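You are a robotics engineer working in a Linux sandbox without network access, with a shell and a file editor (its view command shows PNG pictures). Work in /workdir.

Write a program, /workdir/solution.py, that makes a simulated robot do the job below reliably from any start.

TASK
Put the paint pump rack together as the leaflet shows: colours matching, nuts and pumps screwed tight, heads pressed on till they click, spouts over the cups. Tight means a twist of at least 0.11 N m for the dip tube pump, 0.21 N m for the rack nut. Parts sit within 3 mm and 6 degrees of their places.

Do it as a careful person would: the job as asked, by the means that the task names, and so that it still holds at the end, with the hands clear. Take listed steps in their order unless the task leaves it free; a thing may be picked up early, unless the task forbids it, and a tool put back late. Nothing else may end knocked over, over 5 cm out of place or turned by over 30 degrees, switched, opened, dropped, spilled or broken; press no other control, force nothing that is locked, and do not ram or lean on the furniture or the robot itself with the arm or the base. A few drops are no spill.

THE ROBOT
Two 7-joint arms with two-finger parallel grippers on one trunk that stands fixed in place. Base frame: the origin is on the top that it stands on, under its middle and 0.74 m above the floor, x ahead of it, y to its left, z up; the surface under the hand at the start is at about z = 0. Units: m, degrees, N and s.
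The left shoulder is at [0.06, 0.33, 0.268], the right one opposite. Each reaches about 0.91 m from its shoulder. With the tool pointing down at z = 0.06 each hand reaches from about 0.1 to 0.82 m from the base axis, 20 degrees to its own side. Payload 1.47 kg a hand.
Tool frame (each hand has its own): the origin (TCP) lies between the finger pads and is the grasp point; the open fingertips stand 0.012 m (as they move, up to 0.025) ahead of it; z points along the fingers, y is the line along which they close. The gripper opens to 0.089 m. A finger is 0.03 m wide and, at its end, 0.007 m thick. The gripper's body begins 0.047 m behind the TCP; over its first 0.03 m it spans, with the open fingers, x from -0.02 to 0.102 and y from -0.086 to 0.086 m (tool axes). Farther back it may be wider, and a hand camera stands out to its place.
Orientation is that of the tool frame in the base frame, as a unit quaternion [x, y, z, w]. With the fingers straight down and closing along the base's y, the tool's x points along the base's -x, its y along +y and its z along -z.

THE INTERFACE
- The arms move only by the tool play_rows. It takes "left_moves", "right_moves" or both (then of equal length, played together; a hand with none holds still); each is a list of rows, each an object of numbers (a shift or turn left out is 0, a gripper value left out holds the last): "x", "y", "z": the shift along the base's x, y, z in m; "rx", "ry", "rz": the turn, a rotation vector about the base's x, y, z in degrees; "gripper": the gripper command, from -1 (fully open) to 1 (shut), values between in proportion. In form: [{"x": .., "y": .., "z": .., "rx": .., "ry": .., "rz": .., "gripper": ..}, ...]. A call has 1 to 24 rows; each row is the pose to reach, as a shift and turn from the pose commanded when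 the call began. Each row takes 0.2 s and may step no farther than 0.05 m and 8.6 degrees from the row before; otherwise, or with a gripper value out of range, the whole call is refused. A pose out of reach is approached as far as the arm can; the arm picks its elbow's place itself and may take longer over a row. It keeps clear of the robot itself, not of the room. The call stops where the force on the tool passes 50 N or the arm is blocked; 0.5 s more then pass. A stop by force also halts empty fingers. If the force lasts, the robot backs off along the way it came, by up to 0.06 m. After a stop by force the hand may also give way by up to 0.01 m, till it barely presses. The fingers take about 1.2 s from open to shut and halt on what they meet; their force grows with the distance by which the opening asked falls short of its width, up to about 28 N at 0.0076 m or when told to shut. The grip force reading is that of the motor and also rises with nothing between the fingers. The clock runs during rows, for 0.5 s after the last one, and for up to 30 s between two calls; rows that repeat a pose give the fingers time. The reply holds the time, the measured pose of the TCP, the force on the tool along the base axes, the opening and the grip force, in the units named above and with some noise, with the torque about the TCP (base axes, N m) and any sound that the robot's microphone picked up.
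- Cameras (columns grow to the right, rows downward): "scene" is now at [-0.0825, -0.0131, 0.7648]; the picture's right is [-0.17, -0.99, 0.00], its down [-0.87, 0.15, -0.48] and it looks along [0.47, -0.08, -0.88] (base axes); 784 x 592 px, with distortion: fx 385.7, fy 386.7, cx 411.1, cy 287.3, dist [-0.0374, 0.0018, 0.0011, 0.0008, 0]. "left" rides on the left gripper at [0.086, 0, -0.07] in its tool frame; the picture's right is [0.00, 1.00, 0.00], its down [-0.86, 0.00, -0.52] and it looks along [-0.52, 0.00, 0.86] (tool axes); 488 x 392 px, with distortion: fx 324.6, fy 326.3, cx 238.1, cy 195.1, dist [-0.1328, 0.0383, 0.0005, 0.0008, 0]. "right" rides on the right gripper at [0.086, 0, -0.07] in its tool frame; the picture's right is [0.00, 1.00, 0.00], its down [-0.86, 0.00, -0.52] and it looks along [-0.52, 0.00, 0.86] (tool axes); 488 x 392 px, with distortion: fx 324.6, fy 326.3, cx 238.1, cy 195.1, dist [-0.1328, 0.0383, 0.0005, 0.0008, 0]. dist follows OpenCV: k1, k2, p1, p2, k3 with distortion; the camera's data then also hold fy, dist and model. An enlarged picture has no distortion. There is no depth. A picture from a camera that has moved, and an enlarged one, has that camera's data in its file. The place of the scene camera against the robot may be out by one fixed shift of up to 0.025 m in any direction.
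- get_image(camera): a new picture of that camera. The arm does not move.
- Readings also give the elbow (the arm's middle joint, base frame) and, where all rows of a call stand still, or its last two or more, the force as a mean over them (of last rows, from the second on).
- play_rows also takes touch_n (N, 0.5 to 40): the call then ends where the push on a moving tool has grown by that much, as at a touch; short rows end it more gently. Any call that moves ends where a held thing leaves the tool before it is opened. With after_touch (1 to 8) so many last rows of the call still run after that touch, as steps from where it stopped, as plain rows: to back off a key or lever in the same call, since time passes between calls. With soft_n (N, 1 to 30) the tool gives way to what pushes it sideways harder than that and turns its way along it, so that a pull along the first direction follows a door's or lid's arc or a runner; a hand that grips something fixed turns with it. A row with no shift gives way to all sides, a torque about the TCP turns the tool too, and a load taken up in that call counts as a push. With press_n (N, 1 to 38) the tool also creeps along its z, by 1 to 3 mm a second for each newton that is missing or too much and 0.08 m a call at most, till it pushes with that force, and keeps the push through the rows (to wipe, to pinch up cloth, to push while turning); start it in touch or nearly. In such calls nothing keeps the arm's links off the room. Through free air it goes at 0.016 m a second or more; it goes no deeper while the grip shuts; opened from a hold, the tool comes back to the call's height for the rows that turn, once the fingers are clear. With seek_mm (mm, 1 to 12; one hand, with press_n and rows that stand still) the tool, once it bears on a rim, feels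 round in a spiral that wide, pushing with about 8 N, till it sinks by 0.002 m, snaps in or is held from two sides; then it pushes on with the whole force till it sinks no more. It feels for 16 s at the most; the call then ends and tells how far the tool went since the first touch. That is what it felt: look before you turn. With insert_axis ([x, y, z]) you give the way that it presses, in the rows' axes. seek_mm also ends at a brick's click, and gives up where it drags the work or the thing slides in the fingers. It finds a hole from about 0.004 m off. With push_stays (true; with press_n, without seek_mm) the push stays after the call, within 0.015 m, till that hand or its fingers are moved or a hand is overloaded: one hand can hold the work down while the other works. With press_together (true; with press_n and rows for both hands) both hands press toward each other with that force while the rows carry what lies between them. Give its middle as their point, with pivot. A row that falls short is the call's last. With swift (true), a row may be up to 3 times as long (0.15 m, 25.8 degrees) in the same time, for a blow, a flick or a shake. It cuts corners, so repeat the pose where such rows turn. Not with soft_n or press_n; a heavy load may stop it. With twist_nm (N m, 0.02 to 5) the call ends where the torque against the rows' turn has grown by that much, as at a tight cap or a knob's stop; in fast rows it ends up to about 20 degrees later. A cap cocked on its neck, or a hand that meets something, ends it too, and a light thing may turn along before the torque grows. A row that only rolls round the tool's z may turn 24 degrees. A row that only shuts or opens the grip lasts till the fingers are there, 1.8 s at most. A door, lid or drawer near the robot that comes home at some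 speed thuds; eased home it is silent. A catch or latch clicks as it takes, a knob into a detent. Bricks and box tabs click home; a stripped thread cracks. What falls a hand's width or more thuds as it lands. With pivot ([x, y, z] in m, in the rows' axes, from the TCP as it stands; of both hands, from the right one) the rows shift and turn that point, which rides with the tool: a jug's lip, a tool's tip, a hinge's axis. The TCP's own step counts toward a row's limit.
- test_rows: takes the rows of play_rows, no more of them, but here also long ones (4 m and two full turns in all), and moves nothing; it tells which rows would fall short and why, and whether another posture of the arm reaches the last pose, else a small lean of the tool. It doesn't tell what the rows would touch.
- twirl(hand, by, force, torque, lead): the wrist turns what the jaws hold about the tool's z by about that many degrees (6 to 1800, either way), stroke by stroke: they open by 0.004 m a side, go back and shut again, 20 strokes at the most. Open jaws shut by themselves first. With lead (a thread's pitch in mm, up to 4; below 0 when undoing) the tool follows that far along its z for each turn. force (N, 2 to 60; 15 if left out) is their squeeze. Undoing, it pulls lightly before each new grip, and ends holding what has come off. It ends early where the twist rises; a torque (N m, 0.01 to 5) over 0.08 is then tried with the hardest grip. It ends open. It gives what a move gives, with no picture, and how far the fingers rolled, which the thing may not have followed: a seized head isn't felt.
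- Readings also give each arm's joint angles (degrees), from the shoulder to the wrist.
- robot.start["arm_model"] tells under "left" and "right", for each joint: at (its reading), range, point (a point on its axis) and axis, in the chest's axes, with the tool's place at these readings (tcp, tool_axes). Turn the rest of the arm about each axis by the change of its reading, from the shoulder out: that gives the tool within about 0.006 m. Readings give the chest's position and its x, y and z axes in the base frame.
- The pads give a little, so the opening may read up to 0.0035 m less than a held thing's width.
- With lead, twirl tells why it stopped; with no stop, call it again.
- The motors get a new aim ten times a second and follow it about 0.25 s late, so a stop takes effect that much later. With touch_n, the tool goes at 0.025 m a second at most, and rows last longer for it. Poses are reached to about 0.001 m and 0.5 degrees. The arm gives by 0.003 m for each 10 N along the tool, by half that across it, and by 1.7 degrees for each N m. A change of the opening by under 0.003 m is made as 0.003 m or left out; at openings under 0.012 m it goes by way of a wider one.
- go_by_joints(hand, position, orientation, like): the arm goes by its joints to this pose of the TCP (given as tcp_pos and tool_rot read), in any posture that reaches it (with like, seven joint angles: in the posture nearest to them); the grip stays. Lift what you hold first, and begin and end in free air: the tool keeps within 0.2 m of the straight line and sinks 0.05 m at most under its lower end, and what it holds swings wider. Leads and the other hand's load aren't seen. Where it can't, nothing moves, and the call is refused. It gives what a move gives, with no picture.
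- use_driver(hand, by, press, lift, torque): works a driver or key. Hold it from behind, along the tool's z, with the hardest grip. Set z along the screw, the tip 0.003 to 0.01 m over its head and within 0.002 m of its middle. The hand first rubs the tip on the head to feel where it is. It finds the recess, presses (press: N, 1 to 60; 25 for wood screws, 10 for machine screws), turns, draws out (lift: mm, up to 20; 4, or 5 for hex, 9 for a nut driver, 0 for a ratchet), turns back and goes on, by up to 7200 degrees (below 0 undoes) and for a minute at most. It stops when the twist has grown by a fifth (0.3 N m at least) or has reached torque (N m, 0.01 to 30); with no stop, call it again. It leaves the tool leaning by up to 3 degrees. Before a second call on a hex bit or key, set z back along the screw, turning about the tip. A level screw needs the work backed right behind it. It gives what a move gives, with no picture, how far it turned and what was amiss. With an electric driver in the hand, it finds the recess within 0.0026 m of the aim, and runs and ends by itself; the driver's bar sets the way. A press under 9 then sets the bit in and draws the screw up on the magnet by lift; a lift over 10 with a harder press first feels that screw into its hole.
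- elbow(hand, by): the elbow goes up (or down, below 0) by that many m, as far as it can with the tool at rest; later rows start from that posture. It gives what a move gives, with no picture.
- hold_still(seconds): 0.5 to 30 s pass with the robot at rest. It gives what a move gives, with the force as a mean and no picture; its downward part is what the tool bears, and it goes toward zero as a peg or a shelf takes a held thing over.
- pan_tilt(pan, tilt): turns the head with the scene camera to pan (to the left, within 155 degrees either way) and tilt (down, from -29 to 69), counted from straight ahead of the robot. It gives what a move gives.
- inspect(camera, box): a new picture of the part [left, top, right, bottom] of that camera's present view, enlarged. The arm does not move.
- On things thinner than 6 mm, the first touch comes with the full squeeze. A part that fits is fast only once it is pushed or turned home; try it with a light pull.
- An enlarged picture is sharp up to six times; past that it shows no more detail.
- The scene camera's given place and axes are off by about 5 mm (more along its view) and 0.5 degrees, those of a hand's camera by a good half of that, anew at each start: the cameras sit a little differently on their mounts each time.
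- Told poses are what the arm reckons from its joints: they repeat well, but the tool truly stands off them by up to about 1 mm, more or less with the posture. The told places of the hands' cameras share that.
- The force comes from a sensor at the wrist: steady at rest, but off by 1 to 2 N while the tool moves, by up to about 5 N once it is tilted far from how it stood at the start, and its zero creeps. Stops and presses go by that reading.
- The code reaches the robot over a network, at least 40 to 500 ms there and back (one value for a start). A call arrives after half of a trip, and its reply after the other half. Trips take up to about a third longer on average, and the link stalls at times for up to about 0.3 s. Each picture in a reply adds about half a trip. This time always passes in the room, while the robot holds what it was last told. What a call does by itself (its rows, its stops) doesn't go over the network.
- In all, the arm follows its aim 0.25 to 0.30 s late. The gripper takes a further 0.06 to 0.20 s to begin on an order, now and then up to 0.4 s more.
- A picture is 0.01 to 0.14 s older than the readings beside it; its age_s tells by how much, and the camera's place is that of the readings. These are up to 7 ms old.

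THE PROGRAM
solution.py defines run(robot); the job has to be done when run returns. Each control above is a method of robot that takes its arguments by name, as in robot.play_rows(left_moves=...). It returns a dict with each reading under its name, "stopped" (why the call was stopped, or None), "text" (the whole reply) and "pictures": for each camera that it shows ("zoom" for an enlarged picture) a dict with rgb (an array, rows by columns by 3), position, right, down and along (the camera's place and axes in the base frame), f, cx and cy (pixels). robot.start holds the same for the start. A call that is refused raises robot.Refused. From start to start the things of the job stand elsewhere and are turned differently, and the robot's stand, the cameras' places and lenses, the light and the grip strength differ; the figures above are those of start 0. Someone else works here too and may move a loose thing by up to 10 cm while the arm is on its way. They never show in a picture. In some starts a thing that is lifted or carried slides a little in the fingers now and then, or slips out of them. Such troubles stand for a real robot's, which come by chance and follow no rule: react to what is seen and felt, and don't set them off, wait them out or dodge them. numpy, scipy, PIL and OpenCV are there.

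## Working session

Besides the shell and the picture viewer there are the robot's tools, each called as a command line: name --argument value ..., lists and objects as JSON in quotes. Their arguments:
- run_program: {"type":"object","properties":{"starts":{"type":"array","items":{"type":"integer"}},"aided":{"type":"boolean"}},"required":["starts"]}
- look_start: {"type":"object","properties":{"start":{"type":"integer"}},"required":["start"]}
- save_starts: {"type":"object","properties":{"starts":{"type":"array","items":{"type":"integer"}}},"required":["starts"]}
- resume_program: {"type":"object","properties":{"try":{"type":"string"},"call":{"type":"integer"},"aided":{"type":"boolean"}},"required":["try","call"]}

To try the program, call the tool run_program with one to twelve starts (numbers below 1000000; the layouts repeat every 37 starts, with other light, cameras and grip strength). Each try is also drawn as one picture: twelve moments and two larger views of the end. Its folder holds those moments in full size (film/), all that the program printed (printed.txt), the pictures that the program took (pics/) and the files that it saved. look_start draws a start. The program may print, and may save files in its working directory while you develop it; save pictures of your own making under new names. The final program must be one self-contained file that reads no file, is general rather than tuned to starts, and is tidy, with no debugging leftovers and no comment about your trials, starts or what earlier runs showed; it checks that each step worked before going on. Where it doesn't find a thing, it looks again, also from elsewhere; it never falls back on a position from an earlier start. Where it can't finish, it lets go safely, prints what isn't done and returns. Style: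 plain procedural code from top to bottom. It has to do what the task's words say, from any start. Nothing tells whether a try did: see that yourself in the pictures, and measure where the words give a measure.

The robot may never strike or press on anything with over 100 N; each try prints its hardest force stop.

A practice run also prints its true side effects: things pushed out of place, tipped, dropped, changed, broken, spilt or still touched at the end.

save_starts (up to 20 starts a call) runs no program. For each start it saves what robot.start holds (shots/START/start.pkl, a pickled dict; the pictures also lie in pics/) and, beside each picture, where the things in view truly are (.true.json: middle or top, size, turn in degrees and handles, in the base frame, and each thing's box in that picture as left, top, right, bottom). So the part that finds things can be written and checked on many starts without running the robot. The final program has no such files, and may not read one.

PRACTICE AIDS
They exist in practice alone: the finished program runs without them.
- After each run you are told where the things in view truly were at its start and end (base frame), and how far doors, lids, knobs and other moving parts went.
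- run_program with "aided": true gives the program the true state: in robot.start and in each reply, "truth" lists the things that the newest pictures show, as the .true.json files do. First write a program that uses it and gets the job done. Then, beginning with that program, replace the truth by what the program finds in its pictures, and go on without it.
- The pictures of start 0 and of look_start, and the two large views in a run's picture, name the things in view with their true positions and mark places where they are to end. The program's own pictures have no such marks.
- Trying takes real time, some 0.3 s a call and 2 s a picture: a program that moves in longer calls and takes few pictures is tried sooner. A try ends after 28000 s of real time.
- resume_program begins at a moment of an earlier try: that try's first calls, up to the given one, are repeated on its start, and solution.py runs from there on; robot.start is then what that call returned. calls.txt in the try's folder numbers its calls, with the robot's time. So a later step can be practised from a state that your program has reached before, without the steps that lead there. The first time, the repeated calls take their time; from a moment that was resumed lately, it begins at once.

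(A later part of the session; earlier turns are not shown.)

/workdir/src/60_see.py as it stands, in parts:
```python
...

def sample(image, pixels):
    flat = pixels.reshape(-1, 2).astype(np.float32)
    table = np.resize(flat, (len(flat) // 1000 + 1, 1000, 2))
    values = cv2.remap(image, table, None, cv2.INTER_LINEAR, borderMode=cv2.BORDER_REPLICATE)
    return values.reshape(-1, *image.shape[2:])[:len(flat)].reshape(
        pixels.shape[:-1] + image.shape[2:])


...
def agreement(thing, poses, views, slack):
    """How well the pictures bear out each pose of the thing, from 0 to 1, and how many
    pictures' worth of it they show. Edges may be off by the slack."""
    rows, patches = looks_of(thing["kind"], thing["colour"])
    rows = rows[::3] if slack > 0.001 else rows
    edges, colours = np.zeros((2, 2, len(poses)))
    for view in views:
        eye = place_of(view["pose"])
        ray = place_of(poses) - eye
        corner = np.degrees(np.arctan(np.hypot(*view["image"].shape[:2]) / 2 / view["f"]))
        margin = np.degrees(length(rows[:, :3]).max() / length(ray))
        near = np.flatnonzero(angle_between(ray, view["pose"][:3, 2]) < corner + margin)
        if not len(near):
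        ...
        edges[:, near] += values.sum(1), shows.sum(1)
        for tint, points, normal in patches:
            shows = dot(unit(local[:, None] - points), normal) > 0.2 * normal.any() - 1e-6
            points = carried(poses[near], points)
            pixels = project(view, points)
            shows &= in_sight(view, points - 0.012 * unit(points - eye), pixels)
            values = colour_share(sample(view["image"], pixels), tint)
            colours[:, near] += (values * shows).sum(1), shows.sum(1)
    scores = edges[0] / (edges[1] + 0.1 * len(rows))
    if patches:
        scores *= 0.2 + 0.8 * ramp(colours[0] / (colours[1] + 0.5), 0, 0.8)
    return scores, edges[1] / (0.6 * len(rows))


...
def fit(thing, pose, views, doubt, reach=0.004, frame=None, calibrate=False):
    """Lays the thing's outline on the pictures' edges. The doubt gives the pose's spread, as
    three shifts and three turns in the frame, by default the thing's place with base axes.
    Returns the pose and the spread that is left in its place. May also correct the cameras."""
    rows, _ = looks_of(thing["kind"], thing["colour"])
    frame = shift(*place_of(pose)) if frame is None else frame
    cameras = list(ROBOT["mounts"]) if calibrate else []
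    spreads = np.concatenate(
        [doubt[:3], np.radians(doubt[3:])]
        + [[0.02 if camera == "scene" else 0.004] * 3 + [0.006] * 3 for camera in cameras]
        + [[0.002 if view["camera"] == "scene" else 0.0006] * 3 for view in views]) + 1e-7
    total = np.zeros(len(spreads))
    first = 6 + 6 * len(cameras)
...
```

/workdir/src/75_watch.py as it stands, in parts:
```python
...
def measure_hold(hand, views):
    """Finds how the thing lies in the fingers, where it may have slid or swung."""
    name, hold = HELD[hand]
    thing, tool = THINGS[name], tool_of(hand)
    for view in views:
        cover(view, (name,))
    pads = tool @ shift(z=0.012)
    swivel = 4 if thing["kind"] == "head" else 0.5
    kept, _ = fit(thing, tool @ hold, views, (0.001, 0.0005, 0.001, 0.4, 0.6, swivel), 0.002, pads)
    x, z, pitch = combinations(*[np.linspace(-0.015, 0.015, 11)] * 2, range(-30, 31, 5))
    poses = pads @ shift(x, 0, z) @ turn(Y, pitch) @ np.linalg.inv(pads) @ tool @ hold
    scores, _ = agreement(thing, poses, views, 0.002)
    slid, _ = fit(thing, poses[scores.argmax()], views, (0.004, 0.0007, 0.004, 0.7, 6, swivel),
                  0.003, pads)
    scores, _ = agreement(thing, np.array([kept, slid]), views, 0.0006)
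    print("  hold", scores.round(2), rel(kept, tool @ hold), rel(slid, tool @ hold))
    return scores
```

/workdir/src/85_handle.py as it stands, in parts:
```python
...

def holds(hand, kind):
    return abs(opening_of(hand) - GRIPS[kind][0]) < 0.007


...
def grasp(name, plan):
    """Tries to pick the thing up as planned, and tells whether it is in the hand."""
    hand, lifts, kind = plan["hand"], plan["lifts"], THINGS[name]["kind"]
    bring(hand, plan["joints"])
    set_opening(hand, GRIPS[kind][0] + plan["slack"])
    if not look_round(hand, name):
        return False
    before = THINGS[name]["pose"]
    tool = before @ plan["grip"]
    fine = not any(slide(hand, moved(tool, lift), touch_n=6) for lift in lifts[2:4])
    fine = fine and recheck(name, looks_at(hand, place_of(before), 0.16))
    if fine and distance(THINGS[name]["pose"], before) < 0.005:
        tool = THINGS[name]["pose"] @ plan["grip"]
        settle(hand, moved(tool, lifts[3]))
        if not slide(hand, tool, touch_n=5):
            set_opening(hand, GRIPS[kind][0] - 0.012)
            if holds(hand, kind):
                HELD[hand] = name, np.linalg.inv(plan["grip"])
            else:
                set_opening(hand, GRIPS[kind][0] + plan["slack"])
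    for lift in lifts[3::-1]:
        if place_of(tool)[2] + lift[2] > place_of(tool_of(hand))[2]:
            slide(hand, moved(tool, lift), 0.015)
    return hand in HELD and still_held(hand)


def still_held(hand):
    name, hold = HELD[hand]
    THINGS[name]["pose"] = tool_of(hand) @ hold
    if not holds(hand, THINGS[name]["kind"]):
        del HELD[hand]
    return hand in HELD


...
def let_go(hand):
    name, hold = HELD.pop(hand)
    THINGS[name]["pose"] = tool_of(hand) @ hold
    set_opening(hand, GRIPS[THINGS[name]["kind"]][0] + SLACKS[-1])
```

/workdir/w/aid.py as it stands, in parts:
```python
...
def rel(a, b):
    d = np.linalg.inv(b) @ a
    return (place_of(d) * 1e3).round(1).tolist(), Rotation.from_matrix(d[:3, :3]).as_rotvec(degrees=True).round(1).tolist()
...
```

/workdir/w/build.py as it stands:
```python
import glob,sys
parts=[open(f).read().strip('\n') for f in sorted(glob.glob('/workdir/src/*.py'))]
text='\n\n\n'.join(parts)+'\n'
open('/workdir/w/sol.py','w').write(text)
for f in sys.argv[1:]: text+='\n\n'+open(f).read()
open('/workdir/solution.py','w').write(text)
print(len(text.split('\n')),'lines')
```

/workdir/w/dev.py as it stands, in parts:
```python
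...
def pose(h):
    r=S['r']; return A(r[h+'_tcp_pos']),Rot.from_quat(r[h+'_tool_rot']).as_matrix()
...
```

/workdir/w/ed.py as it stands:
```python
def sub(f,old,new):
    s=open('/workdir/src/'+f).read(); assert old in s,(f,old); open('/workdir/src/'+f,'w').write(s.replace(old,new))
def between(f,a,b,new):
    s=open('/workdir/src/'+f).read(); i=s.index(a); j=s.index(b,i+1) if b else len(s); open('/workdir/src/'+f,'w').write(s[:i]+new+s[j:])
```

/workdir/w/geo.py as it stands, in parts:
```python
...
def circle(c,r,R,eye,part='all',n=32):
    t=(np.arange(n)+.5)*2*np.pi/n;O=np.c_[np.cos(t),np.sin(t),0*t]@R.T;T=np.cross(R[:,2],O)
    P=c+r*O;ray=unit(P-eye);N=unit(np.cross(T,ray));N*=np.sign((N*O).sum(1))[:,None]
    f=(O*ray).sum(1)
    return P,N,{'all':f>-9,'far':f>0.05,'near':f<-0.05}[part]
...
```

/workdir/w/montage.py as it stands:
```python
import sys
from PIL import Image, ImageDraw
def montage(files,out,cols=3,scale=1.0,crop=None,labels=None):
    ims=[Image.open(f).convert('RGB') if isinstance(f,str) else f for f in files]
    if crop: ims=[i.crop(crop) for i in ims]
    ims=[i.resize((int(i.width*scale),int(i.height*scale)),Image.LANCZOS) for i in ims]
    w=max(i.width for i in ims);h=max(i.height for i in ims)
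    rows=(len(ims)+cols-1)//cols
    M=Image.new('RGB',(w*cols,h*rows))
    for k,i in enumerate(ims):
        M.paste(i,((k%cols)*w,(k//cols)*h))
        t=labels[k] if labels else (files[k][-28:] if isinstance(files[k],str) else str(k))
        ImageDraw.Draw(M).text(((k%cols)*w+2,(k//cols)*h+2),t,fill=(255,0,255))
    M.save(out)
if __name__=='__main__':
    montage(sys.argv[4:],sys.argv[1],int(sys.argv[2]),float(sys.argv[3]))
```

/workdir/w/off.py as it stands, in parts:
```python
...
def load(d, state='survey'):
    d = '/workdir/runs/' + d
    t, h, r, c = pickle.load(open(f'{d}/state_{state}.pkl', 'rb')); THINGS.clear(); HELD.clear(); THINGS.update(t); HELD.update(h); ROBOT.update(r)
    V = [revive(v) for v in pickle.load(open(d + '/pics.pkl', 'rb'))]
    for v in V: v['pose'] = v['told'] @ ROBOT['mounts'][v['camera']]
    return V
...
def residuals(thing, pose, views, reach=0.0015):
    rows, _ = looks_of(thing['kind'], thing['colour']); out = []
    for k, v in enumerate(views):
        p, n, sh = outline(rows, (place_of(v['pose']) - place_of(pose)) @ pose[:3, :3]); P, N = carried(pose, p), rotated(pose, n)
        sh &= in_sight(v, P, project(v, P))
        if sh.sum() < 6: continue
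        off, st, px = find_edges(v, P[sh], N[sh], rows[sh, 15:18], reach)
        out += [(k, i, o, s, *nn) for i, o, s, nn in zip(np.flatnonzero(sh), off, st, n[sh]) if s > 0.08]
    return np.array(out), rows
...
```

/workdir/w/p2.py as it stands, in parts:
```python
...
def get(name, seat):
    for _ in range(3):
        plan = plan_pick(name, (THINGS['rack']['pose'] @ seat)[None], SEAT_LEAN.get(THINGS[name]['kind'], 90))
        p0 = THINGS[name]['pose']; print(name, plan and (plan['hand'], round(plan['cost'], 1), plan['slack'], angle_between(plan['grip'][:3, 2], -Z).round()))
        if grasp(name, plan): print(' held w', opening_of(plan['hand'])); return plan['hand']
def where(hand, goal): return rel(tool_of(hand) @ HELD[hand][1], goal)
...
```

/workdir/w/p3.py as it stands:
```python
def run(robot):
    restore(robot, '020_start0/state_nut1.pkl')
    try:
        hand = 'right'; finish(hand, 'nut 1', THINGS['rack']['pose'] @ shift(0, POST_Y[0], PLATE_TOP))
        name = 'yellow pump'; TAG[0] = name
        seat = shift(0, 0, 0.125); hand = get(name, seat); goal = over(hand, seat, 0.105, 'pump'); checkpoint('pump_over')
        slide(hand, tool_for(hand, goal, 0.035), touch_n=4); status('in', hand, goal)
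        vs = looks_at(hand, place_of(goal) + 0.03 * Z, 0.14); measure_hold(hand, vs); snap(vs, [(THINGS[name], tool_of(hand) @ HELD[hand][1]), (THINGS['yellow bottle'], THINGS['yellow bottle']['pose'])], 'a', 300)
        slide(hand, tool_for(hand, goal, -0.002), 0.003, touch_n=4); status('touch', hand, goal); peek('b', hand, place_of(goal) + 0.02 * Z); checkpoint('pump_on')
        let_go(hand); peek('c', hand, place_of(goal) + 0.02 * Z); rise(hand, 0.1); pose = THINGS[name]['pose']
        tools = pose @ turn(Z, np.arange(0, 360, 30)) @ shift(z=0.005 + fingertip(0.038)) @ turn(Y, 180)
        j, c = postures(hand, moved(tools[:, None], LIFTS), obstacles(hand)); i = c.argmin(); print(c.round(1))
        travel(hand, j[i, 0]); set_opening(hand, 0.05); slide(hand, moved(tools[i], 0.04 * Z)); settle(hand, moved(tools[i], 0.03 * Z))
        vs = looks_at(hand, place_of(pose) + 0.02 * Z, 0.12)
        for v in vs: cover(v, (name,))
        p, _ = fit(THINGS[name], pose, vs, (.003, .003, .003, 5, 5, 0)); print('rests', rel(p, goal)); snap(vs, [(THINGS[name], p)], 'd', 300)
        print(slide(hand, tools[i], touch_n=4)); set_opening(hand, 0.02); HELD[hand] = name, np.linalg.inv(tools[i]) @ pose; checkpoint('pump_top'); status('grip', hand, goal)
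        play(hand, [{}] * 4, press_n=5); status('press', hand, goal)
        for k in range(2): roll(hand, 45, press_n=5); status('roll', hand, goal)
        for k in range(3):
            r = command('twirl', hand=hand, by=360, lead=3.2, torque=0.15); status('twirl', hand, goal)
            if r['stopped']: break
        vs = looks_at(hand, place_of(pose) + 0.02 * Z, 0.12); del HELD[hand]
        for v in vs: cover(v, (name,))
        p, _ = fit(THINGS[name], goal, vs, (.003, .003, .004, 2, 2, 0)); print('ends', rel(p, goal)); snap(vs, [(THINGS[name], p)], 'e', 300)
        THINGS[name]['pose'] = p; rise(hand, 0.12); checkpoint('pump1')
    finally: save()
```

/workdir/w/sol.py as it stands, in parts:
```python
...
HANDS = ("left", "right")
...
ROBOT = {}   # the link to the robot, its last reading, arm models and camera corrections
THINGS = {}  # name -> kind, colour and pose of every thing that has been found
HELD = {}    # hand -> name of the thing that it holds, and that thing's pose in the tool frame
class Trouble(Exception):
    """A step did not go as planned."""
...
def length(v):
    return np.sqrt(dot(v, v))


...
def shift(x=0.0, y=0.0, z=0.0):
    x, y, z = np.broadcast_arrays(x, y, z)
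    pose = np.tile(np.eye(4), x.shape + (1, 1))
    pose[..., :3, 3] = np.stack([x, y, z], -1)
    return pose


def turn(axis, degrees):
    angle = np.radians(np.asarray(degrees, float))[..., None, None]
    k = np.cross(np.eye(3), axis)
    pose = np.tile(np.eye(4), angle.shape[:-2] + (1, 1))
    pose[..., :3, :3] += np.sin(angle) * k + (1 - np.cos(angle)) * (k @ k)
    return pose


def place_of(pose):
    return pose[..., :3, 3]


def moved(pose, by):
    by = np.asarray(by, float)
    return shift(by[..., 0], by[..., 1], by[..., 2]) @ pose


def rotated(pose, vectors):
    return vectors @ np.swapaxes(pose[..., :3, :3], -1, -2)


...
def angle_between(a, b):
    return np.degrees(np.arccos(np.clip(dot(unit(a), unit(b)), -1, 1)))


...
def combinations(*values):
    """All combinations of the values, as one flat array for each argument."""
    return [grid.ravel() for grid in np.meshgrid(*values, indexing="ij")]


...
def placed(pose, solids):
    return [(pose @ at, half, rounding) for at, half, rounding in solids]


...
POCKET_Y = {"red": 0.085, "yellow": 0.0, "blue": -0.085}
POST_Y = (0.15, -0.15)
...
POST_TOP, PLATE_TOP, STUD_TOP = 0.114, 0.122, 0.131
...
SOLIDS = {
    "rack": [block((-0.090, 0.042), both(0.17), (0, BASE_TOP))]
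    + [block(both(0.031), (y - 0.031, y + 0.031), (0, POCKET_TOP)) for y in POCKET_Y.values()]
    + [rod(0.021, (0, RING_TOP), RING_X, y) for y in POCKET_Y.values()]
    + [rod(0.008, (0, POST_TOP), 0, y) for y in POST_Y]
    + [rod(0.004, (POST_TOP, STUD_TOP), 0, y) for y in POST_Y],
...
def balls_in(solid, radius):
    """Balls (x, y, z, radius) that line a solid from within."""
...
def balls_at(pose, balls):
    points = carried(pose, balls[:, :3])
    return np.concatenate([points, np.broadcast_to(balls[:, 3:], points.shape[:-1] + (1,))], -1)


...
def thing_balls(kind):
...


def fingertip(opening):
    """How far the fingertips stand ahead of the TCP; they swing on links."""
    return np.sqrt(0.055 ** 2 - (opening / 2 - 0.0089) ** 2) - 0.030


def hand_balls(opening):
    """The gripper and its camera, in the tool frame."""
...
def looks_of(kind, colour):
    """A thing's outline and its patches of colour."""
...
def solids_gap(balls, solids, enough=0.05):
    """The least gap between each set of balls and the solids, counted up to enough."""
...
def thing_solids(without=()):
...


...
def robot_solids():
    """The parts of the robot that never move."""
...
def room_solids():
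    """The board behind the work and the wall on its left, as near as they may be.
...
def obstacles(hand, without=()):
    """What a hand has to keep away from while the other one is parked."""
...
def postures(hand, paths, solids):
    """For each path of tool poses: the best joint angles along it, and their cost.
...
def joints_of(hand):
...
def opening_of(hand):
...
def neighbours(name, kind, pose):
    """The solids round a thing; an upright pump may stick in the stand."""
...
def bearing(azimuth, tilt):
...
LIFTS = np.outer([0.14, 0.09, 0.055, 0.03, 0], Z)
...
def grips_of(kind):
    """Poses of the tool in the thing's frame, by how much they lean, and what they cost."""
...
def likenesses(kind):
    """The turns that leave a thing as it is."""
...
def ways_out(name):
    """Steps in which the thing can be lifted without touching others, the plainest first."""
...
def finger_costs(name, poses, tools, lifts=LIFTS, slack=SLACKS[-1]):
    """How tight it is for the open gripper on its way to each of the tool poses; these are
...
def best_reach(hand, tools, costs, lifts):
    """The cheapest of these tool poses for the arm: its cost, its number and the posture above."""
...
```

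```bash
cd /workdir/w && cat >> off.py <<'EOF'
def state(path):
    t, h, r, c = pickle.load(open('/workdir/runs/' + path, 'rb')); THINGS.clear(); HELD.clear(); THINGS.update(t); HELD.update(h); ROBOT.update(r)
def topmap(extra=(), name='/workdir/w/m.png', s=800):
    I = np.full((int(0.9 * s), int(1.5 * s), 3), 255, np.uint8); y0 = place_of(THINGS['rack']['pose'])[1]
    def draw(b, col):
        for x, y, z, r in b[np.argsort(b[:, 2])]: cv2.circle(I, (int((0.75 + y0 - y) * s), int((0.8 - x) * s)), max(int(r * s), 1), col, -1 if col != (0, 200, 0) else 1)
    for so in robot_solids(): draw(balls_in(so, 0.02), (200, 200, 200))
    for n, t in THINGS.items(): draw(balls_at(t['pose'], thing_balls(t['kind'])), {'red': (0, 0, 255), 'blue': (255, 0, 0), 'yellow': (0, 200, 230)}.get(t['colour'], {'stand': (100, 160, 200), 'plate': (150, 150, 150), 'leaflet': (220, 220, 180)}.get(t['kind'], (60, 60, 60))))
    for b in extra: draw(b, (0, 200, 0))
    cv2.imwrite(name, I); return I
EOF
cat > t8.py <<'EOF'
from off import *
state('020_start0/state_nut1.pkl');HELD.clear();THINGS['nut 1']['pose']=THINGS['rack']['pose'] @ shift(0, POST_Y[0], PLATE_TOP)
topmap()
for c,y in POCKET_Y.items():
    name=c+' pump';pose=THINGS[name]['pose'];goal=THINGS['rack']['pose']@shift(0,y,.125);print(name,place_of(pose),pose[:3,2],len(list(ways_out(name))))
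    G,L,K=grips_of('pump');S=likenesses('pump')
    for g,l in zip(G,L):
        picks=pose@S@g;puts=goal@S@g
        a=finger_costs(name,[pose],picks[None])[0];b=finger_costs(name,[goal],puts[None])[0]
        print('  ',round(np.degrees(np.arctan2(-g[0,2],-g[2,2]))),'fing %.1f %.1f'%(a.min(),b.min()),'arm',[('%.1f %.1f'%(best_reach(h,picks,a,LIFTS)[0],best_reach(h,puts,b,LIFTS)[0])) for h in HANDS]) if np.isfinite(a.min()) else None
EOF
OMP_NUM_THREADS=1 python3 t8.py
```

```text
red pump [ 0.4052 -0.5119  0.0196] [-0.9381  0.3459 -0.0171] 4
yellow pump [ 0.5394 -0.3002  0.0178] [ 0.9948  0.1018 -0.0048] 4
   -75 fing 0.1 inf arm ['inf inf', 'inf inf']
   -75 fing 0.1 inf arm ['inf inf', '3.4 inf']
blue pump [ 0.2994 -0.2809  0.0194] [-0.5928  0.7877  0.1677] 4
   -90 fing 0.0 inf arm ['0.2 inf', '0.9 inf']
   -90 fing 0.0 inf arm ['0.2 inf', '0.9 inf']
   -75 fing 0.0 inf arm ['0.2 inf', '1.4 inf']
   -75 fing 0.0 inf arm ['0.2 inf', '1.4 inf']
   -60 fing 0.0 inf arm ['0.2 inf', '2.1 inf']
   -60 fing 0.0 inf arm ['0.2 inf', '2.1 inf']
   -45 fing 0.0 inf arm ['0.4 inf', '0.7 inf']
   -45 fing 0.0 inf arm ['0.4 inf', '0.7 inf']
   -30 fing 0.0 inf arm ['0.8 inf', '1.0 inf']
   -30 fing 0.0 2.6 arm ['0.8 3.0', '1.2 2.6']
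   -15 fing 0.5 2.8 arm ['2.6 3.0', '3.5 2.8']
   -15 fing 0.3 1.7 arm ['2.4 1.9', '3.6 1.7']
   45 fing 0.0 inf arm ['0.6 inf', '1.3 inf']
   45 fing 0.0 inf arm ['0.6 inf', '1.3 inf']
```

View /workdir/w/m.png

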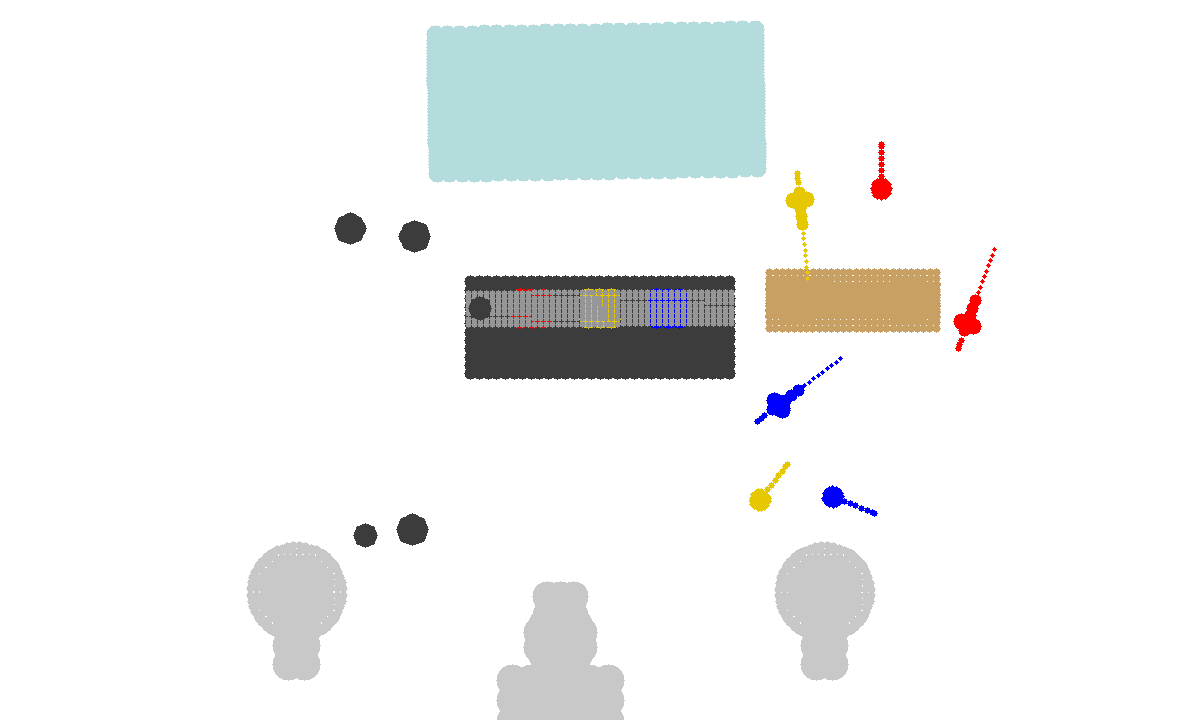

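```bash
cd /workdir && cat > src/80_plan.py <<'EOF'
# ---------------------------------------------------------------- planning grips

# Where a thing can be held: the width there, the height, and how far the fingertips go beyond.
# Only the first grip will do for fitting the thing; the others get it out of a tight spot.
GRIPS = {"bottle": [(0.052, 0.082, (0.014, 0.008)), (0.026, 0.112, (0.008,))],
         "plate": [(0.047, 0.004, (0.0025,))],
         "nut": [(0.030, 0.013, (0.009, 0.004, 0.0))],
         "pump": [(0.038, 0.011, (0.008, 0.004)), (0.016, -0.012, (0.008, 0.004)),
                  (0.009, 0.04, (0.006,)), (0.0054, -0.045, (0.005,)), (0.0054, -0.07, (0.003,))],
         "cup": [(0.038, 0.034, (0.011, 0.005))],
         "head": [(0.029, 0.018, (0.012, 0.006, 0.001))]}
SLACKS = (0.014, 0.007)  # how much wider than a thing the fingers open
LIFTS = np.outer([0.14, 0.09, 0.055, 0.03, 0], Z)


def grips_of(kind, grip, lean_limit):
    """Poses of the tool in the thing's frame, and what they cost."""
    width, height, reaches = grip
    leans = np.arange(-135, 136, 15) if kind == "pump" else np.arange(-60, 61, 12)
    lean, reach, roll, y = combinations(
        leans[np.abs(leans) <= lean_limit], reaches,
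        {"head": (0, 180, 35, -35, 145, -145), "plate": 90}.get(kind, 0),
        np.linspace(-0.06, 0.06, 7) if kind == "plate" else 0)
    poses = (shift(y=y, z=height) @ turn(Z, roll) @ turn(Y, 180 + lean)
             @ shift(z=reach - fingertip(width)))
    return poses, (np.abs(lean) / 30 + (reaches[0] - reach) * 150 + np.abs(y) * 30
                   + 0.6 * (roll % 90 != 0))


def likenesses(kind):
    """The turns that leave a thing as it is."""
    return turn(Z, np.arange(0, 360, {"bottle": 90, "plate": 180, "head": 360}.get(kind, 15)))


def ways_out(name):
    """Steps in which the thing can be lifted without touching others, the plainest first."""
    kind, pose = THINGS[name]["kind"], THINGS[name]["pose"]
    ways = [LIFTS]
    if kind == "pump":
        ways += [np.outer([1, 1, 1, 0.03 / draw, 0], draw * pose[:3, 2])
                 + np.outer([0.14, 0.06, 0.006, 0.004, 0], Z) for draw in (0.04, 0.08)]
    ways += [LIFTS + np.outer([0.06, 0.06, 0.055, 0.03, 0], bearing(azimuth, 90))
             for azimuth in range(0, 360, 45)]
    balls, solids = thing_balls(kind), neighbours(name, kind, pose) + robot_solids()
    for way in ways:
        steps = np.linspace(way[:-1], way[1:], 7).reshape(-1, 3)
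        gaps = solids_gap(balls_at(moved(pose, steps), balls), solids)
        if gaps.min() > min(0.001, gaps[-1]) - 0.002:
            yield way


def finger_costs(name, pose, tools, width, slack=SLACKS[-1], lifts=LIFTS):
    """How tight it is for the open gripper on its way to each tool pose, given the thing's pose."""
    balls = hand_balls(width + slack)
    solids = thing_solids((name,)) + robot_solids() + room_solids()
    costs = np.full(tools.shape[:-2], np.inf)
    free = tools[..., 2, 2] < 0.1
    for opening in (width, width + slack):
        low = balls_at(tools[free], hand_balls(opening))
        free[free] = (low[..., 2] - low[..., 3]).min(-1) > 0.001
    gaps = np.full(free.shape, 0.02)
    for i, lift in enumerate([*np.linspace(lifts[4], lifts[3], 3), *lifts[2::-1]]):
        if not free.any():
            return costs
        swept = balls_at(moved(tools[free], lift), balls)
        gaps[free] = np.minimum(gaps[free], solids_gap(swept, solids, 0.02))
        if i < 4:
            free[free] = solids_gap(swept, placed(pose, SOLIDS[THINGS[name]["kind"]]), 0.002) > 0
        free &= gaps > 0.002
    return np.where(free, 4 * (1 - gaps / 0.02) ** 2 + 6 * np.abs(tools[..., 2, 1]), np.inf)


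def best_reach(hand, tools, costs, lifts=LIFTS):
    """The cheapest of these tool poses for the arm: its cost, its number and the posture above."""
    order = np.argsort(costs)[:24]
    order = order[np.isfinite(costs[order])]
    if not len(order):
        return np.inf, None, None
    joints, strain = postures(hand, moved(tools[order, None], lifts), obstacles(hand))
    total = costs[order] + strain + np.abs(joints[:, 0, 6] - joints_of(hand)[6]) / 600
    return total.min(), order[total.argmin()], joints[total.argmin(), 0]


def plan_pick(name, goals, grips, lean_limit=180):
    """How to pick the thing up so that the same hand can put it at one of the goals."""
    kind, pose = THINGS[name]["kind"], THINGS[name]["pose"]
    ways = list(ways_out(name))
    for grip, lifts, slack in itertools.product(grips, ways, SLACKS):
        holds, likings = grips_of(kind, grip, lean_limit)
        holds = likenesses(kind) @ holds[:, None]
        costs = finger_costs(name, pose, pose @ holds, grip[0], slack, lifts)
        least, best = likings + costs.min(1), {"cost": np.inf}
        for i in np.argsort(least):
            if least[i] >= best["cost"] - 1:
                break
            puts = goals[:, None] @ holds[i]
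            put_costs = None
            for hand in HANDS:
                cost, j, joints = best_reach(hand, pose @ holds[i], costs[i], lifts)
                if cost + likings[i] >= best["cost"]:
                    continue
                if put_costs is None:
                    put_costs = np.ravel([finger_costs(name, goal, tools, grip[0])
                                          for goal, tools in zip(goals, puts)])
                cost += likings[i] + best_reach(hand, puts.reshape(-1, 4, 4), put_costs)[0]
                if cost < best["cost"]:
                    best = {"cost": cost, "hand": hand, "joints": joints, "lifts": lifts,
                            "grip": holds[i, j], "width": grip[0], "slack": slack}
        if np.isfinite(best["cost"]):
            return best
    return None


def plan_put(hand, goals):
    """Where the held thing is to go, of the goals and their likenesses, and the posture above."""
    name, hold = HELD[hand]
    poses = goals[:, None] @ likenesses(THINGS[name]["kind"])
    tools = poses @ np.linalg.inv(hold)
    costs = [finger_costs(name, goal, own, THINGS[name]["width"]) for goal, own in zip(goals, tools)]
    cost, best, joints = best_reach(hand, tools.reshape(-1, 4, 4), np.ravel(costs))
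    if np.isinf(cost):
        raise Trouble(f"the {name} cannot be put there as it is held")
    return poses.reshape(-1, 4, 4)[best], joints


def free_places(name):
    """Poses on the bare table near the rack at which the thing would lie clear of all else."""
    kind, middle = THINGS[name]["kind"], place_of(THINGS["rack"]["pose"])[1]
    x, y, yaw = combinations(np.arange(0.18, 0.55, 0.025), middle + np.arange(-0.45, 0.46, 0.025),
                             range(90, 271, 45) if kind in ("pump", "head", "plate") else 0)
    poses = shift(x, y) @ turn(Z, yaw)
    if kind == "pump":
        poses = poses @ shift(z=0.019) @ turn(Y, 90)
    gaps = solids_gap(balls_at(poses, thing_balls(kind)), thing_solids() + robot_solids(), 0.07)
    costs = np.hypot(x - 0.35, y - 0.7 * middle) * 4 - gaps * 60
    order = np.argsort(costs)[:12]
    return poses[order[gaps[order] > 0.015]]
EOF
python3 - <<'EOF'
import sys; sys.path.insert(0,'w')
from ed import *
sub('85_handle.py','''def holds(hand, kind):
    return abs(opening_of(hand) - GRIPS[kind][0]) < 0.007
''','''def holds(hand, width):
    return abs(opening_of(hand) - width) < min(0.007, 0.7 * width)
''')
s=open('src/85_handle.py').read()
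s=s.replace('hand, lifts, kind = plan["hand"], plan["lifts"], THINGS[name]["kind"]','hand, lifts, width = plan["hand"], plan["lifts"], plan["width"]').replace('GRIPS[kind][0]','width').replace('if holds(hand, kind):','if holds(hand, width):\n                THINGS[name]["width"] = width').replace('holds(hand, THINGS[name]["kind"])','holds(hand, THINGS[name]["width"])').replace('GRIPS[THINGS[name]["kind"]][0]','THINGS[name]["width"]')
open('src/85_handle.py','w').write(s)
s=open('w/p2.py').read()
s=s.replace("SEAT_LEAN.get(THINGS[name]['kind'], 90))","GRIPS[THINGS[name]['kind']][:1], {'nut': 0, 'head': 0}.get(THINGS[name]['kind'], 90))")
open('w/p2.py','w').write(s)
s=open('w/p3.py').read()
s=s.replace("hand = 'right'; finish","hand = 'right'; THINGS['nut 1']['width'] = 0.03; finish").replace("seat = shift(0, 0, 0.125)","seat = shift(0, 0, 0.134)").replace("0.105, 'pump'","0.096, 'pump'").replace("goal, 0.035)","goal, 0.026)").replace("goal, -0.002), 0.003","goal, -0.012), 0.003")
open('w/p3.py','w').write(s)
EOF
python3 w/build.py w/aid.py w/p2.py w/p3.py; cd w; cat > t8.py <<'EOF'
from off import *
state('020_start0/state_nut1.pkl');HELD.clear();THINGS['nut 1']['pose']=THINGS['rack']['pose'] @ shift(0, POST_Y[0], PLATE_TOP)
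for c,y in POCKET_Y.items():
    name=c+' pump';goal=THINGS['rack']['pose']@shift(0,y,.134);t=time.time()
    p=plan_pick(name,goal[None],GRIPS['pump'][:1],90);tag='direct'
    if not p: p=plan_pick(name,free_places(name),GRIPS['pump']);tag='relay'
    print(name,tag,p and (p['hand'],p['cost'],p['width'],p['slack'],p['lifts'][2],angle_between(p['grip'][:3,2],-Z)),time.time()-t)
EOF
OMP_NUM_THREADS=1 python3 t8.py
```

```text
1624 lines
red pump relay ('right', np.float64(4.3347777178737905), 0.009, 0.014, array([0.   , 0.   , 0.055]), np.float64(75.0)) 1.6371493339538574
yellow pump direct ('right', np.float64(5.462899800055835), 0.038, 0.014, array([0.   , 0.   , 0.055]), np.float64(75.0)) 0.6109507083892822
blue pump direct ('right', np.float64(3.2230301363040663), 0.038, 0.014, array([0.   , 0.   , 0.055]), np.float64(29.99999999999998)) 2.03013014793396
```

resume_program --try "runs/020_start0" --call 271

```text
start 0: the program ran to its end; ended at 686 s after 58 calls; force stops 0; side effects: none; picture: runs/022_start0/film.png
truly, at the start (base frame, m): pump rack base middle [0.39, -0.05, 0.066], turned -90.0 degrees; square bottle middle [0.382, 0.174, 0.061], turned -170.0 degrees; drip cup middle [0.138, 0.184, 0.02], turned 9.0 degrees; square bottle middle [0.151, -0.047, 0.061], turned -59.0 degrees; drip cup middle [0.504, 0.182, 0.02], turned 179.0 degrees; square bottle middle [0.291, 0.241, 0.061], turned 158.0 degrees; drip cup middle [0.513, 0.262, 0.02], turned -99.0 degrees; neck plate middle [0.28, 0.021, 0.004], turned -89.0 degrees; dip tube pump middle [0.424, -0.52, 0.019], turned -20.0 degrees; pump head middle [0.586, -0.402, 0.014], turned 90.0 degrees; dip tube pump middle [0.517, -0.302, 0.019], turned -168.0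 degrees; pump head middle [0.193, -0.264, 0.014], turned 53.0 degrees; dip tube pump middle [0.312, -0.299, 0.015], turned -53.0 degrees; pump head middle [0.17, -0.362, 0.014], turned -21.0 degrees; rack nut middle [0.131, 0.244, 0.01], turned 92.0 degrees; rack nut middle [0.506, -0.159, 0.01], turned 161.0 degrees
truly, at the end (base frame, m): pump rack base middle [0.389, -0.049, 0.066], turned -90.0 degrees; square bottle middle [0.413, 0.036, 0.078], turned -179.0 degrees; drip cup middle [0.138, 0.184, 0.02], turned 9.0 degrees; square bottle middle [0.413, -0.048, 0.078], turned 0.0 degrees; drip cup middle [0.504, 0.182, 0.02], turned 179.0 degrees; square bottle middle [0.414, -0.134, 0.078], turned -179.0 degrees; drip cup middle [0.513, 0.262, 0.02], turned -99.0 degrees; neck plate middle [0.413, -0.049, 0.118], turned -90.0 degrees; dip tube pump middle [0.424, -0.52, 0.019], turned -20.0 degrees; pump head middle [0.586, -0.402, 0.014], turned 90.0 degrees; dip tube pump middle [0.498, -0.104, 0.02], turned -134.0 degrees; pump head middle [0.193, -0.264, 0.014], turned 53.0 degrees; dip tube pump middle [0.324, -0.291, 0.015], turned 20.0 degrees; pump head middle [0.17, -0.362, 0.014], turned -21.0 degrees; rack nut middle [0.131, 0.244, 0.01], turned 92.0 degrees; rack nut middle [0.413, 0.101, 0.132], turned -154.0 degrees
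yellow pump ('right', np.float64(5.5), 0.014, np.float64(75.0))
 held w 0.0384
  hold [0.16 0.47] ([0.2, 0.0, -1.5], [0.1, -0.2, -0.0]) ([-0.4, -0.5, 1.7], [-1.6, -12.4, -0.7])
pump 0 rack None ([0.0, -0.0, -0.0], [0.0, -0.0, 0.0])
  hold [0.05 0.35] ([-0.4, 0.3, -0.9], [0.2, 0.3, -0.0]) ([0.4, -0.3, -0.8], [-0.8, -10.8, -0.3])
pump 1 rack None ([0.0, -0.0, -0.0], [0.0, -0.0, 0.0])
CP pump_over 301 t 647.5 real 43
in t 651.5 [-0.3, 0.2, 25.8] j7 145.8 F [0.8, 0.1, 0.9] T [0.08, 0.17, -0.06] w 0.0377 | 
  hold [0.25 0.43] ([0.1, 0.1, -1.4], [0.1, 0.1, -0.0]) ([0.8, -0.2, -0.4], [-0.7, -11.6, -0.3])
touch t 654.2 [0.2, 0.0, 18.0] j7 146.6 F [1.0, 0.2, 1.4] T [0.09, 0.18, -0.06] w 0.0377 | stopped in row 5 (right hand): the force on the tool changed by as much as was asked
CP pump_on 307 t 654.2 real 54
[0.1 0.2 inf 0.8 0.1 0.1 0.1 0.1 0.  0.  0.1 0.1]
rests ([0.9, -0.6, 17.5], [0.4, 1.2, -0.1])
False
CP pump_top 322 t 676.2 real 71
grip t 676.2 [0.4, -0.9, 18.3] j7 8.3 F [0.7, 0.1, 1.0] T [0.0, 0.09, 0.01] w 0.0196 | 
press t 677.8 [0.3, -0.5, 13.5] j7 8.3 F [0.9, 0.4, 1.0] T [-0.03, 0.12, 0.02] w 0.0196 | 
roll t 679.3 [0.3, 0.0, 10.4] j7 53.1 F [0.9, 0.3, 1.0] T [-0.03, 0.11, 0.01] w 0.0196 | 
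roll t 680.8 [0.7, -0.9, 6.2] j7 97.6 F [0.8, 0.1, 1.0] T [0.01, 0.11, 0.01] w 0.0196 | 
twirl t 683.4 [0.4, -0.1, 6.1] j7 97.7 F [1.0, 0.5, 1.0] T [-0.05, 0.13, 0.01] w 0.0 | fingers rolled: 0.0 | strokes: 0 | stopped: the jaws are shut, and hold nothing
ends ([0.5, -0.3, -1.1], [1.1, -0.3, 0.1])
CP pump1 329 t 686.1 real 78
```

```bash
cd /workdir/runs/022_start0 && cat > /workdir/w/stack.py <<'EOF'
import cv2,numpy as np,sys
ims=[cv2.imread(n+'.jpg') for n in sys.argv[1:]]
ims=[cv2.resize(t,(900,int(t.shape[0]*900/t.shape[1]))) for t in ims]
cv2.imwrite('/workdir/w/m.png',np.vstack(ims))
EOF
python3 /workdir/w/stack.py pump1 a b d
```

```text
(no output)
```

View /workdir/w/m.png

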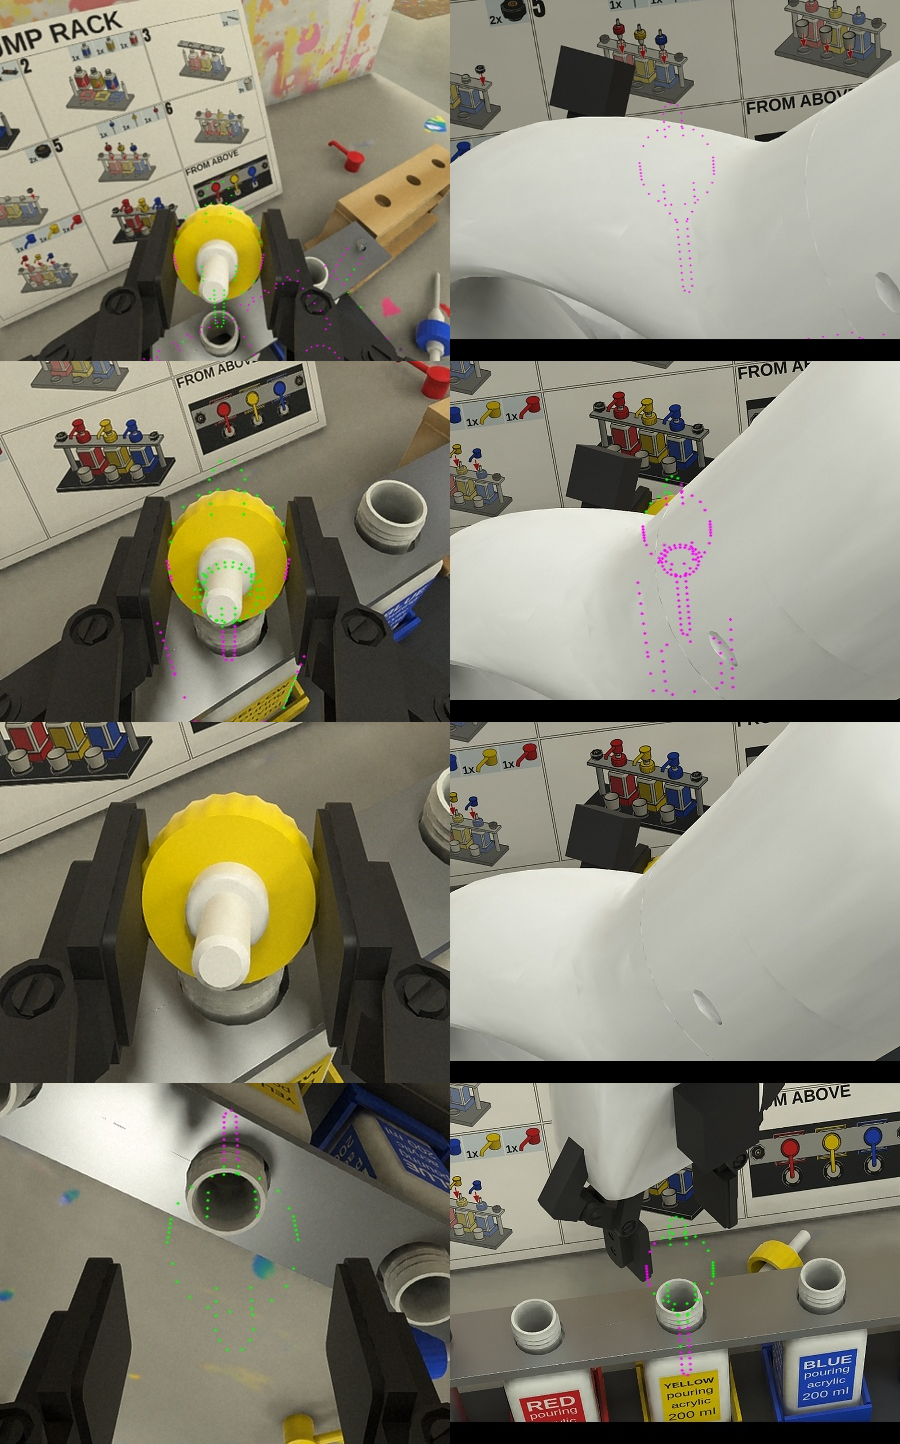

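```bash
cd /workdir && python3 - <<'EOF'
import sys; sys.path.insert(0,'w')
from ed import *
sub('60_see.py','''def sample(image, pixels):''','''def looks(thing):
    """A thing's outline and colours; the outline of the rack includes the parts on it."""
    rows, patches = looks_of(thing["kind"], thing["colour"])
    parts = [part for part in THINGS.values() if "seat" in part and thing["kind"] == "rack"]
    for part in parts:
        more = looks_of(part["kind"], part["colour"])[0].copy()
        more[:, :15] = rotated(part["seat"], more[:, :15].reshape(-1, 3)).reshape(-1, 15)
        more[:, :3] += place_of(part["seat"])
        others = [solid for other in parts if other is not part
                  for solid in placed(other["seat"], SOLIDS[other["kind"]])]
        bare = solids_gap(np.c_[more[:, :3], np.zeros(len(more))][:, None], others) > -0.002
        rows = np.r_[rows, more[bare]]
    return rows, [] if len(parts) > 3 else patches


def sample(image, pixels):''')
s=open('src/60_see.py').read()
s=s.replace('rows, patches = looks_of(thing["kind"], thing["colour"])\n    rows = rows[::3] if slack > 0.001 else rows','rows, patches = looks(thing)\n    stride = 3 if slack > 0.001 else 1\n    whole = min(len(rows), 200) / stride\n    rows = rows[::stride]').replace('rows, _ = looks_of(thing["kind"], thing["colour"])','rows, _ = looks(thing)').replace('0.1 * len(rows))','0.1 * whole)').replace('(0.6 * len(rows))','(0.6 * whole)')
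open('src/60_see.py','w').write(s)
between('80_plan.py','    balls, solids = thing_balls(kind), neighbours','def finger_costs','''    balls, solids = thing_balls(kind), neighbours(name, kind, pose) + robot_solids()
    steps = np.array([np.linspace(way[:-1], way[1:], 7).reshape(-1, 3) for way in ways])
    gaps = solids_gap(balls_at(moved(pose, steps), balls), solids)
    wanted = np.minimum(gaps[0, -1] + 0.15 * length(steps) - 0.001, 0.008)
    lack = np.maximum(wanted - gaps, 0).max(1)
    return [ways[i] for i in np.argsort(lack, kind="stable")
            if gaps[i].min() > min(0.001, gaps[0, -1]) - 0.002]


''')
sub('80_plan.py','ways = list(ways_out(name))','ways = ways_out(name)')
sub('80_plan.py','def grips_of(kind, grip, lean_limit):','def grips_of(kind, grip, leans):')
sub('80_plan.py','''    leans = np.arange(-135, 136, 15) if kind == "pump" else np.arange(-60, 61, 12)
''','')
sub('80_plan.py','leans[np.abs(leans) <= lean_limit], reaches,\n        ','leans, reaches, ')
sub('80_plan.py','def plan_pick(name, goals, grips, lean_limit=180):','def plan_pick(name, goals, grips, leans):')
sub('80_plan.py','grips_of(kind, grip, lean_limit)','grips_of(kind, grip, leans)')
sub('80_plan.py','SLACKS = ','''# The tool's lean at which a part can be fitted; below 0 the hand's camera hangs lower.
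LEANS = {"bottle": range(-24, 25, 12), "plate": range(-24, 25, 12), "nut": [0],
         "pump": range(-75, 1, 15), "cup": range(-36, 37, 12), "head": [0]}
ANY_LEAN = range(-120, 121, 15)
SLACKS = ''')
between('75_watch.py','    scores, _ = agreement(thing, poses, views, 0.002)',None,'''    scores = agreement(thing, poses, views, 0.002)[0] - 5 * np.hypot(x, z) - np.abs(pitch) / 600
    slid, _ = fit(thing, poses[scores.argmax()], views, (0.002, 0.0007, 0.002, 0.7, 6, swivel),
                  0.003, pads)
    scores, _ = agreement(thing, np.array([kept, slid]), views, 0.0006)
    print("  hold", scores.round(2), rel(kept, tool @ hold), rel(slid, tool @ hold))
    HELD[hand] = name, np.linalg.inv(tool) @ (slid if scores[1] > scores[0] + 0.07 else kept)
    return scores.max()
''')
s=open('w/p2.py').read()
s=s.replace("{'nut': 0, 'head': 0}.get(THINGS[name]['kind'], 90))","LEANS[THINGS[name]['kind']])")
open('w/p2.py','w').write(s)
s=open('w/p3.py').read()
s=s.replace("yellow","blue").replace("seat = shift(0, 0, 0.134)","seat = shift(0, -0.085, 0.134)")
open('w/p3.py','w').write(s)
EOF
sed -i "s/rows, _ = looks_of(thing\['kind'\], thing\['colour'\])/rows, _ = looks(thing)/" w/aid.py w/off.py
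python3 w/build.py w/aid.py w/p2.py w/p3.py
```

```text
1645 lines
```

resume_program --try "runs/020_start0" --call 271

```text
start 0: the program ran to its end; ended at 756 s after 65 calls; force stops 0; side effects: none; picture: runs/023_start0/film.png
truly, at the start (base frame, m): pump rack base middle [0.39, -0.05, 0.066], turned -90.0 degrees; square bottle middle [0.382, 0.174, 0.061], turned -170.0 degrees; drip cup middle [0.138, 0.184, 0.02], turned 9.0 degrees; square bottle middle [0.151, -0.047, 0.061], turned -59.0 degrees; drip cup middle [0.504, 0.182, 0.02], turned 179.0 degrees; square bottle middle [0.291, 0.241, 0.061], turned 158.0 degrees; drip cup middle [0.513, 0.262, 0.02], turned -99.0 degrees; neck plate middle [0.28, 0.021, 0.004], turned -89.0 degrees; dip tube pump middle [0.424, -0.52, 0.019], turned -20.0 degrees; pump head middle [0.586, -0.402, 0.014], turned 90.0 degrees; dip tube pump middle [0.517, -0.302, 0.019], turned -168.0 degrees; pump head middle [0.193, -0.264, 0.014], turned 53.0 degrees; dip tube pump middle [0.312, -0.299, 0.015], turned -53.0 degrees; pump head middle [0.17, -0.362, 0.014], turned -21.0 degrees; rack nut middle [0.131, 0.244, 0.01], turned 92.0 degrees; rack nut middle [0.506, -0.159, 0.01], turned 161.0 degrees
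truly, at the end (base frame, m): pump rack base middle [0.389, -0.049, 0.066], turned -90.0 degrees; square bottle middle [0.413, 0.036, 0.078], turned -179.0 degrees; drip cup middle [0.138, 0.184, 0.02], turned 9.0 degrees; square bottle middle [0.414, -0.048, 0.078], turned 0.0 degrees; drip cup middle [0.504, 0.182, 0.02], turned 179.0 degrees; square bottle middle [0.414, -0.134, 0.078], turned -178.0 degrees; drip cup middle [0.513, 0.262, 0.02], turned -99.0 degrees; neck plate middle [0.413, -0.049, 0.118], turned -90.0 degrees; dip tube pump middle [0.424, -0.52, 0.019], turned -20.0 degrees; pump head middle [0.586, -0.402, 0.014], turned 90.0 degrees; dip tube pump middle [0.517, -0.302, 0.019], turned -168.0 degrees; pump head middle [0.193, -0.264, 0.014], turned 53.0 degrees; dip tube pump middle [0.414, -0.134, 0.102], turned 33.0 degrees; pump head middle [0.17, -0.362, 0.014], turned -21.0 degrees; rack nut middle [0.131, 0.244, 0.01], turned 92.0 degrees; rack nut middle [0.413, 0.101, 0.132], turned -154.0 degrees
blue pump ('right', np.float64(3.2), 0.014, np.float64(30.0))
 held w 0.0384
  hold [0.54 0.59] ([0.4, 0.2, -0.6], [0.1, -1.1, -0.0]) ([0.4, 0.4, -0.2], [0.2, -3.2, 0.1])
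pump 0 rack True ([-1.1, -1.4, -0.0], [0.0, -0.0, -0.3])
  hold [0.59 0.53] ([0.4, 0.1, -0.1], [0.3, -1.3, -0.1]) ([-0.6, 0.1, 0.7], [0.2, -1.7, 0.1])
pump 1 rack True ([-0.2, -1.1, 0.0], [0.0, -0.0, -0.7])
CP pump_over 308 t 658.9 real 50
in t 662.8 [0.5, -0.4, 25.4] j7 -0.8 F [0.6, 0.3, 0.6] T [0.01, 0.02, 0.01] w 0.0384 | 
  hold [0.34 0.29] ([0.4, 0.1, 0.0], [0.1, -0.0, -0.0]) ([0.9, 0.1, -0.1], [-0.0, -0.2, -0.0])
touch t 666.8 [0.2, -0.0, -2.6] j7 -0.8 F [0.5, 0.0, 1.7] T [0.05, 0.02, 0.0] w 0.0384 | stopped in row 12 (right hand): the force on the tool changed by as much as was asked
CP pump_on 314 t 666.8 real 63
[0.  0.1 0.1 0.1 0.2 0.3 inf 0.2 0.2 0.1 0.1 0.1]
rests ([-0.5, -0.1, -1.0], [0.1, -0.3, 0.0])
False
CP pump_top 328 t 683.6 real 78
grip t 683.6 [0.2, 0.3, -2.1] j7 -1.6 F [1.1, 0.4, 1.4] T [-0.04, 0.14, 0.02] w 0.0384 | 
press t 685.2 [-0.2, 0.3, -2.1] j7 -1.6 F [0.0, -0.2, 5.2] T [-0.09, 0.21, 0.01] w 0.0384 | 
roll t 686.6 [-0.2, 0.7, -2.7] j7 43.0 F [-0.5, -0.3, 5.3] T [-0.08, 0.18, 0.04] w 0.0384 | 
roll t 688.0 [-0.0, 0.8, -3.2] j7 87.6 F [-0.7, -0.1, 5.6] T [-0.01, 0.19, 0.04] w 0.0384 | 
twirl t 716.9 [1.2, 0.8, -7.2] j7 87.1 F [0.6, 0.1, 0.9] T [0.01, 0.08, 0.01] w 0.0573 | fingers rolled: 360.0 | strokes: 3
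twirl t 752.9 [-0.1, 0.2, -10.1] j7 -1.7 F [0.9, 0.0, 0.8] T [0.03, 0.13, 0.01] w 0.0573 | fingers rolled: 253.0 | strokes: 4 | stopped: the twist at the wrist rose to the torque asked for
ends ([0.6, 0.6, 0.6], [0.3, 1.2, -0.0])
CP pump1 336 t 755.6 real 163
```

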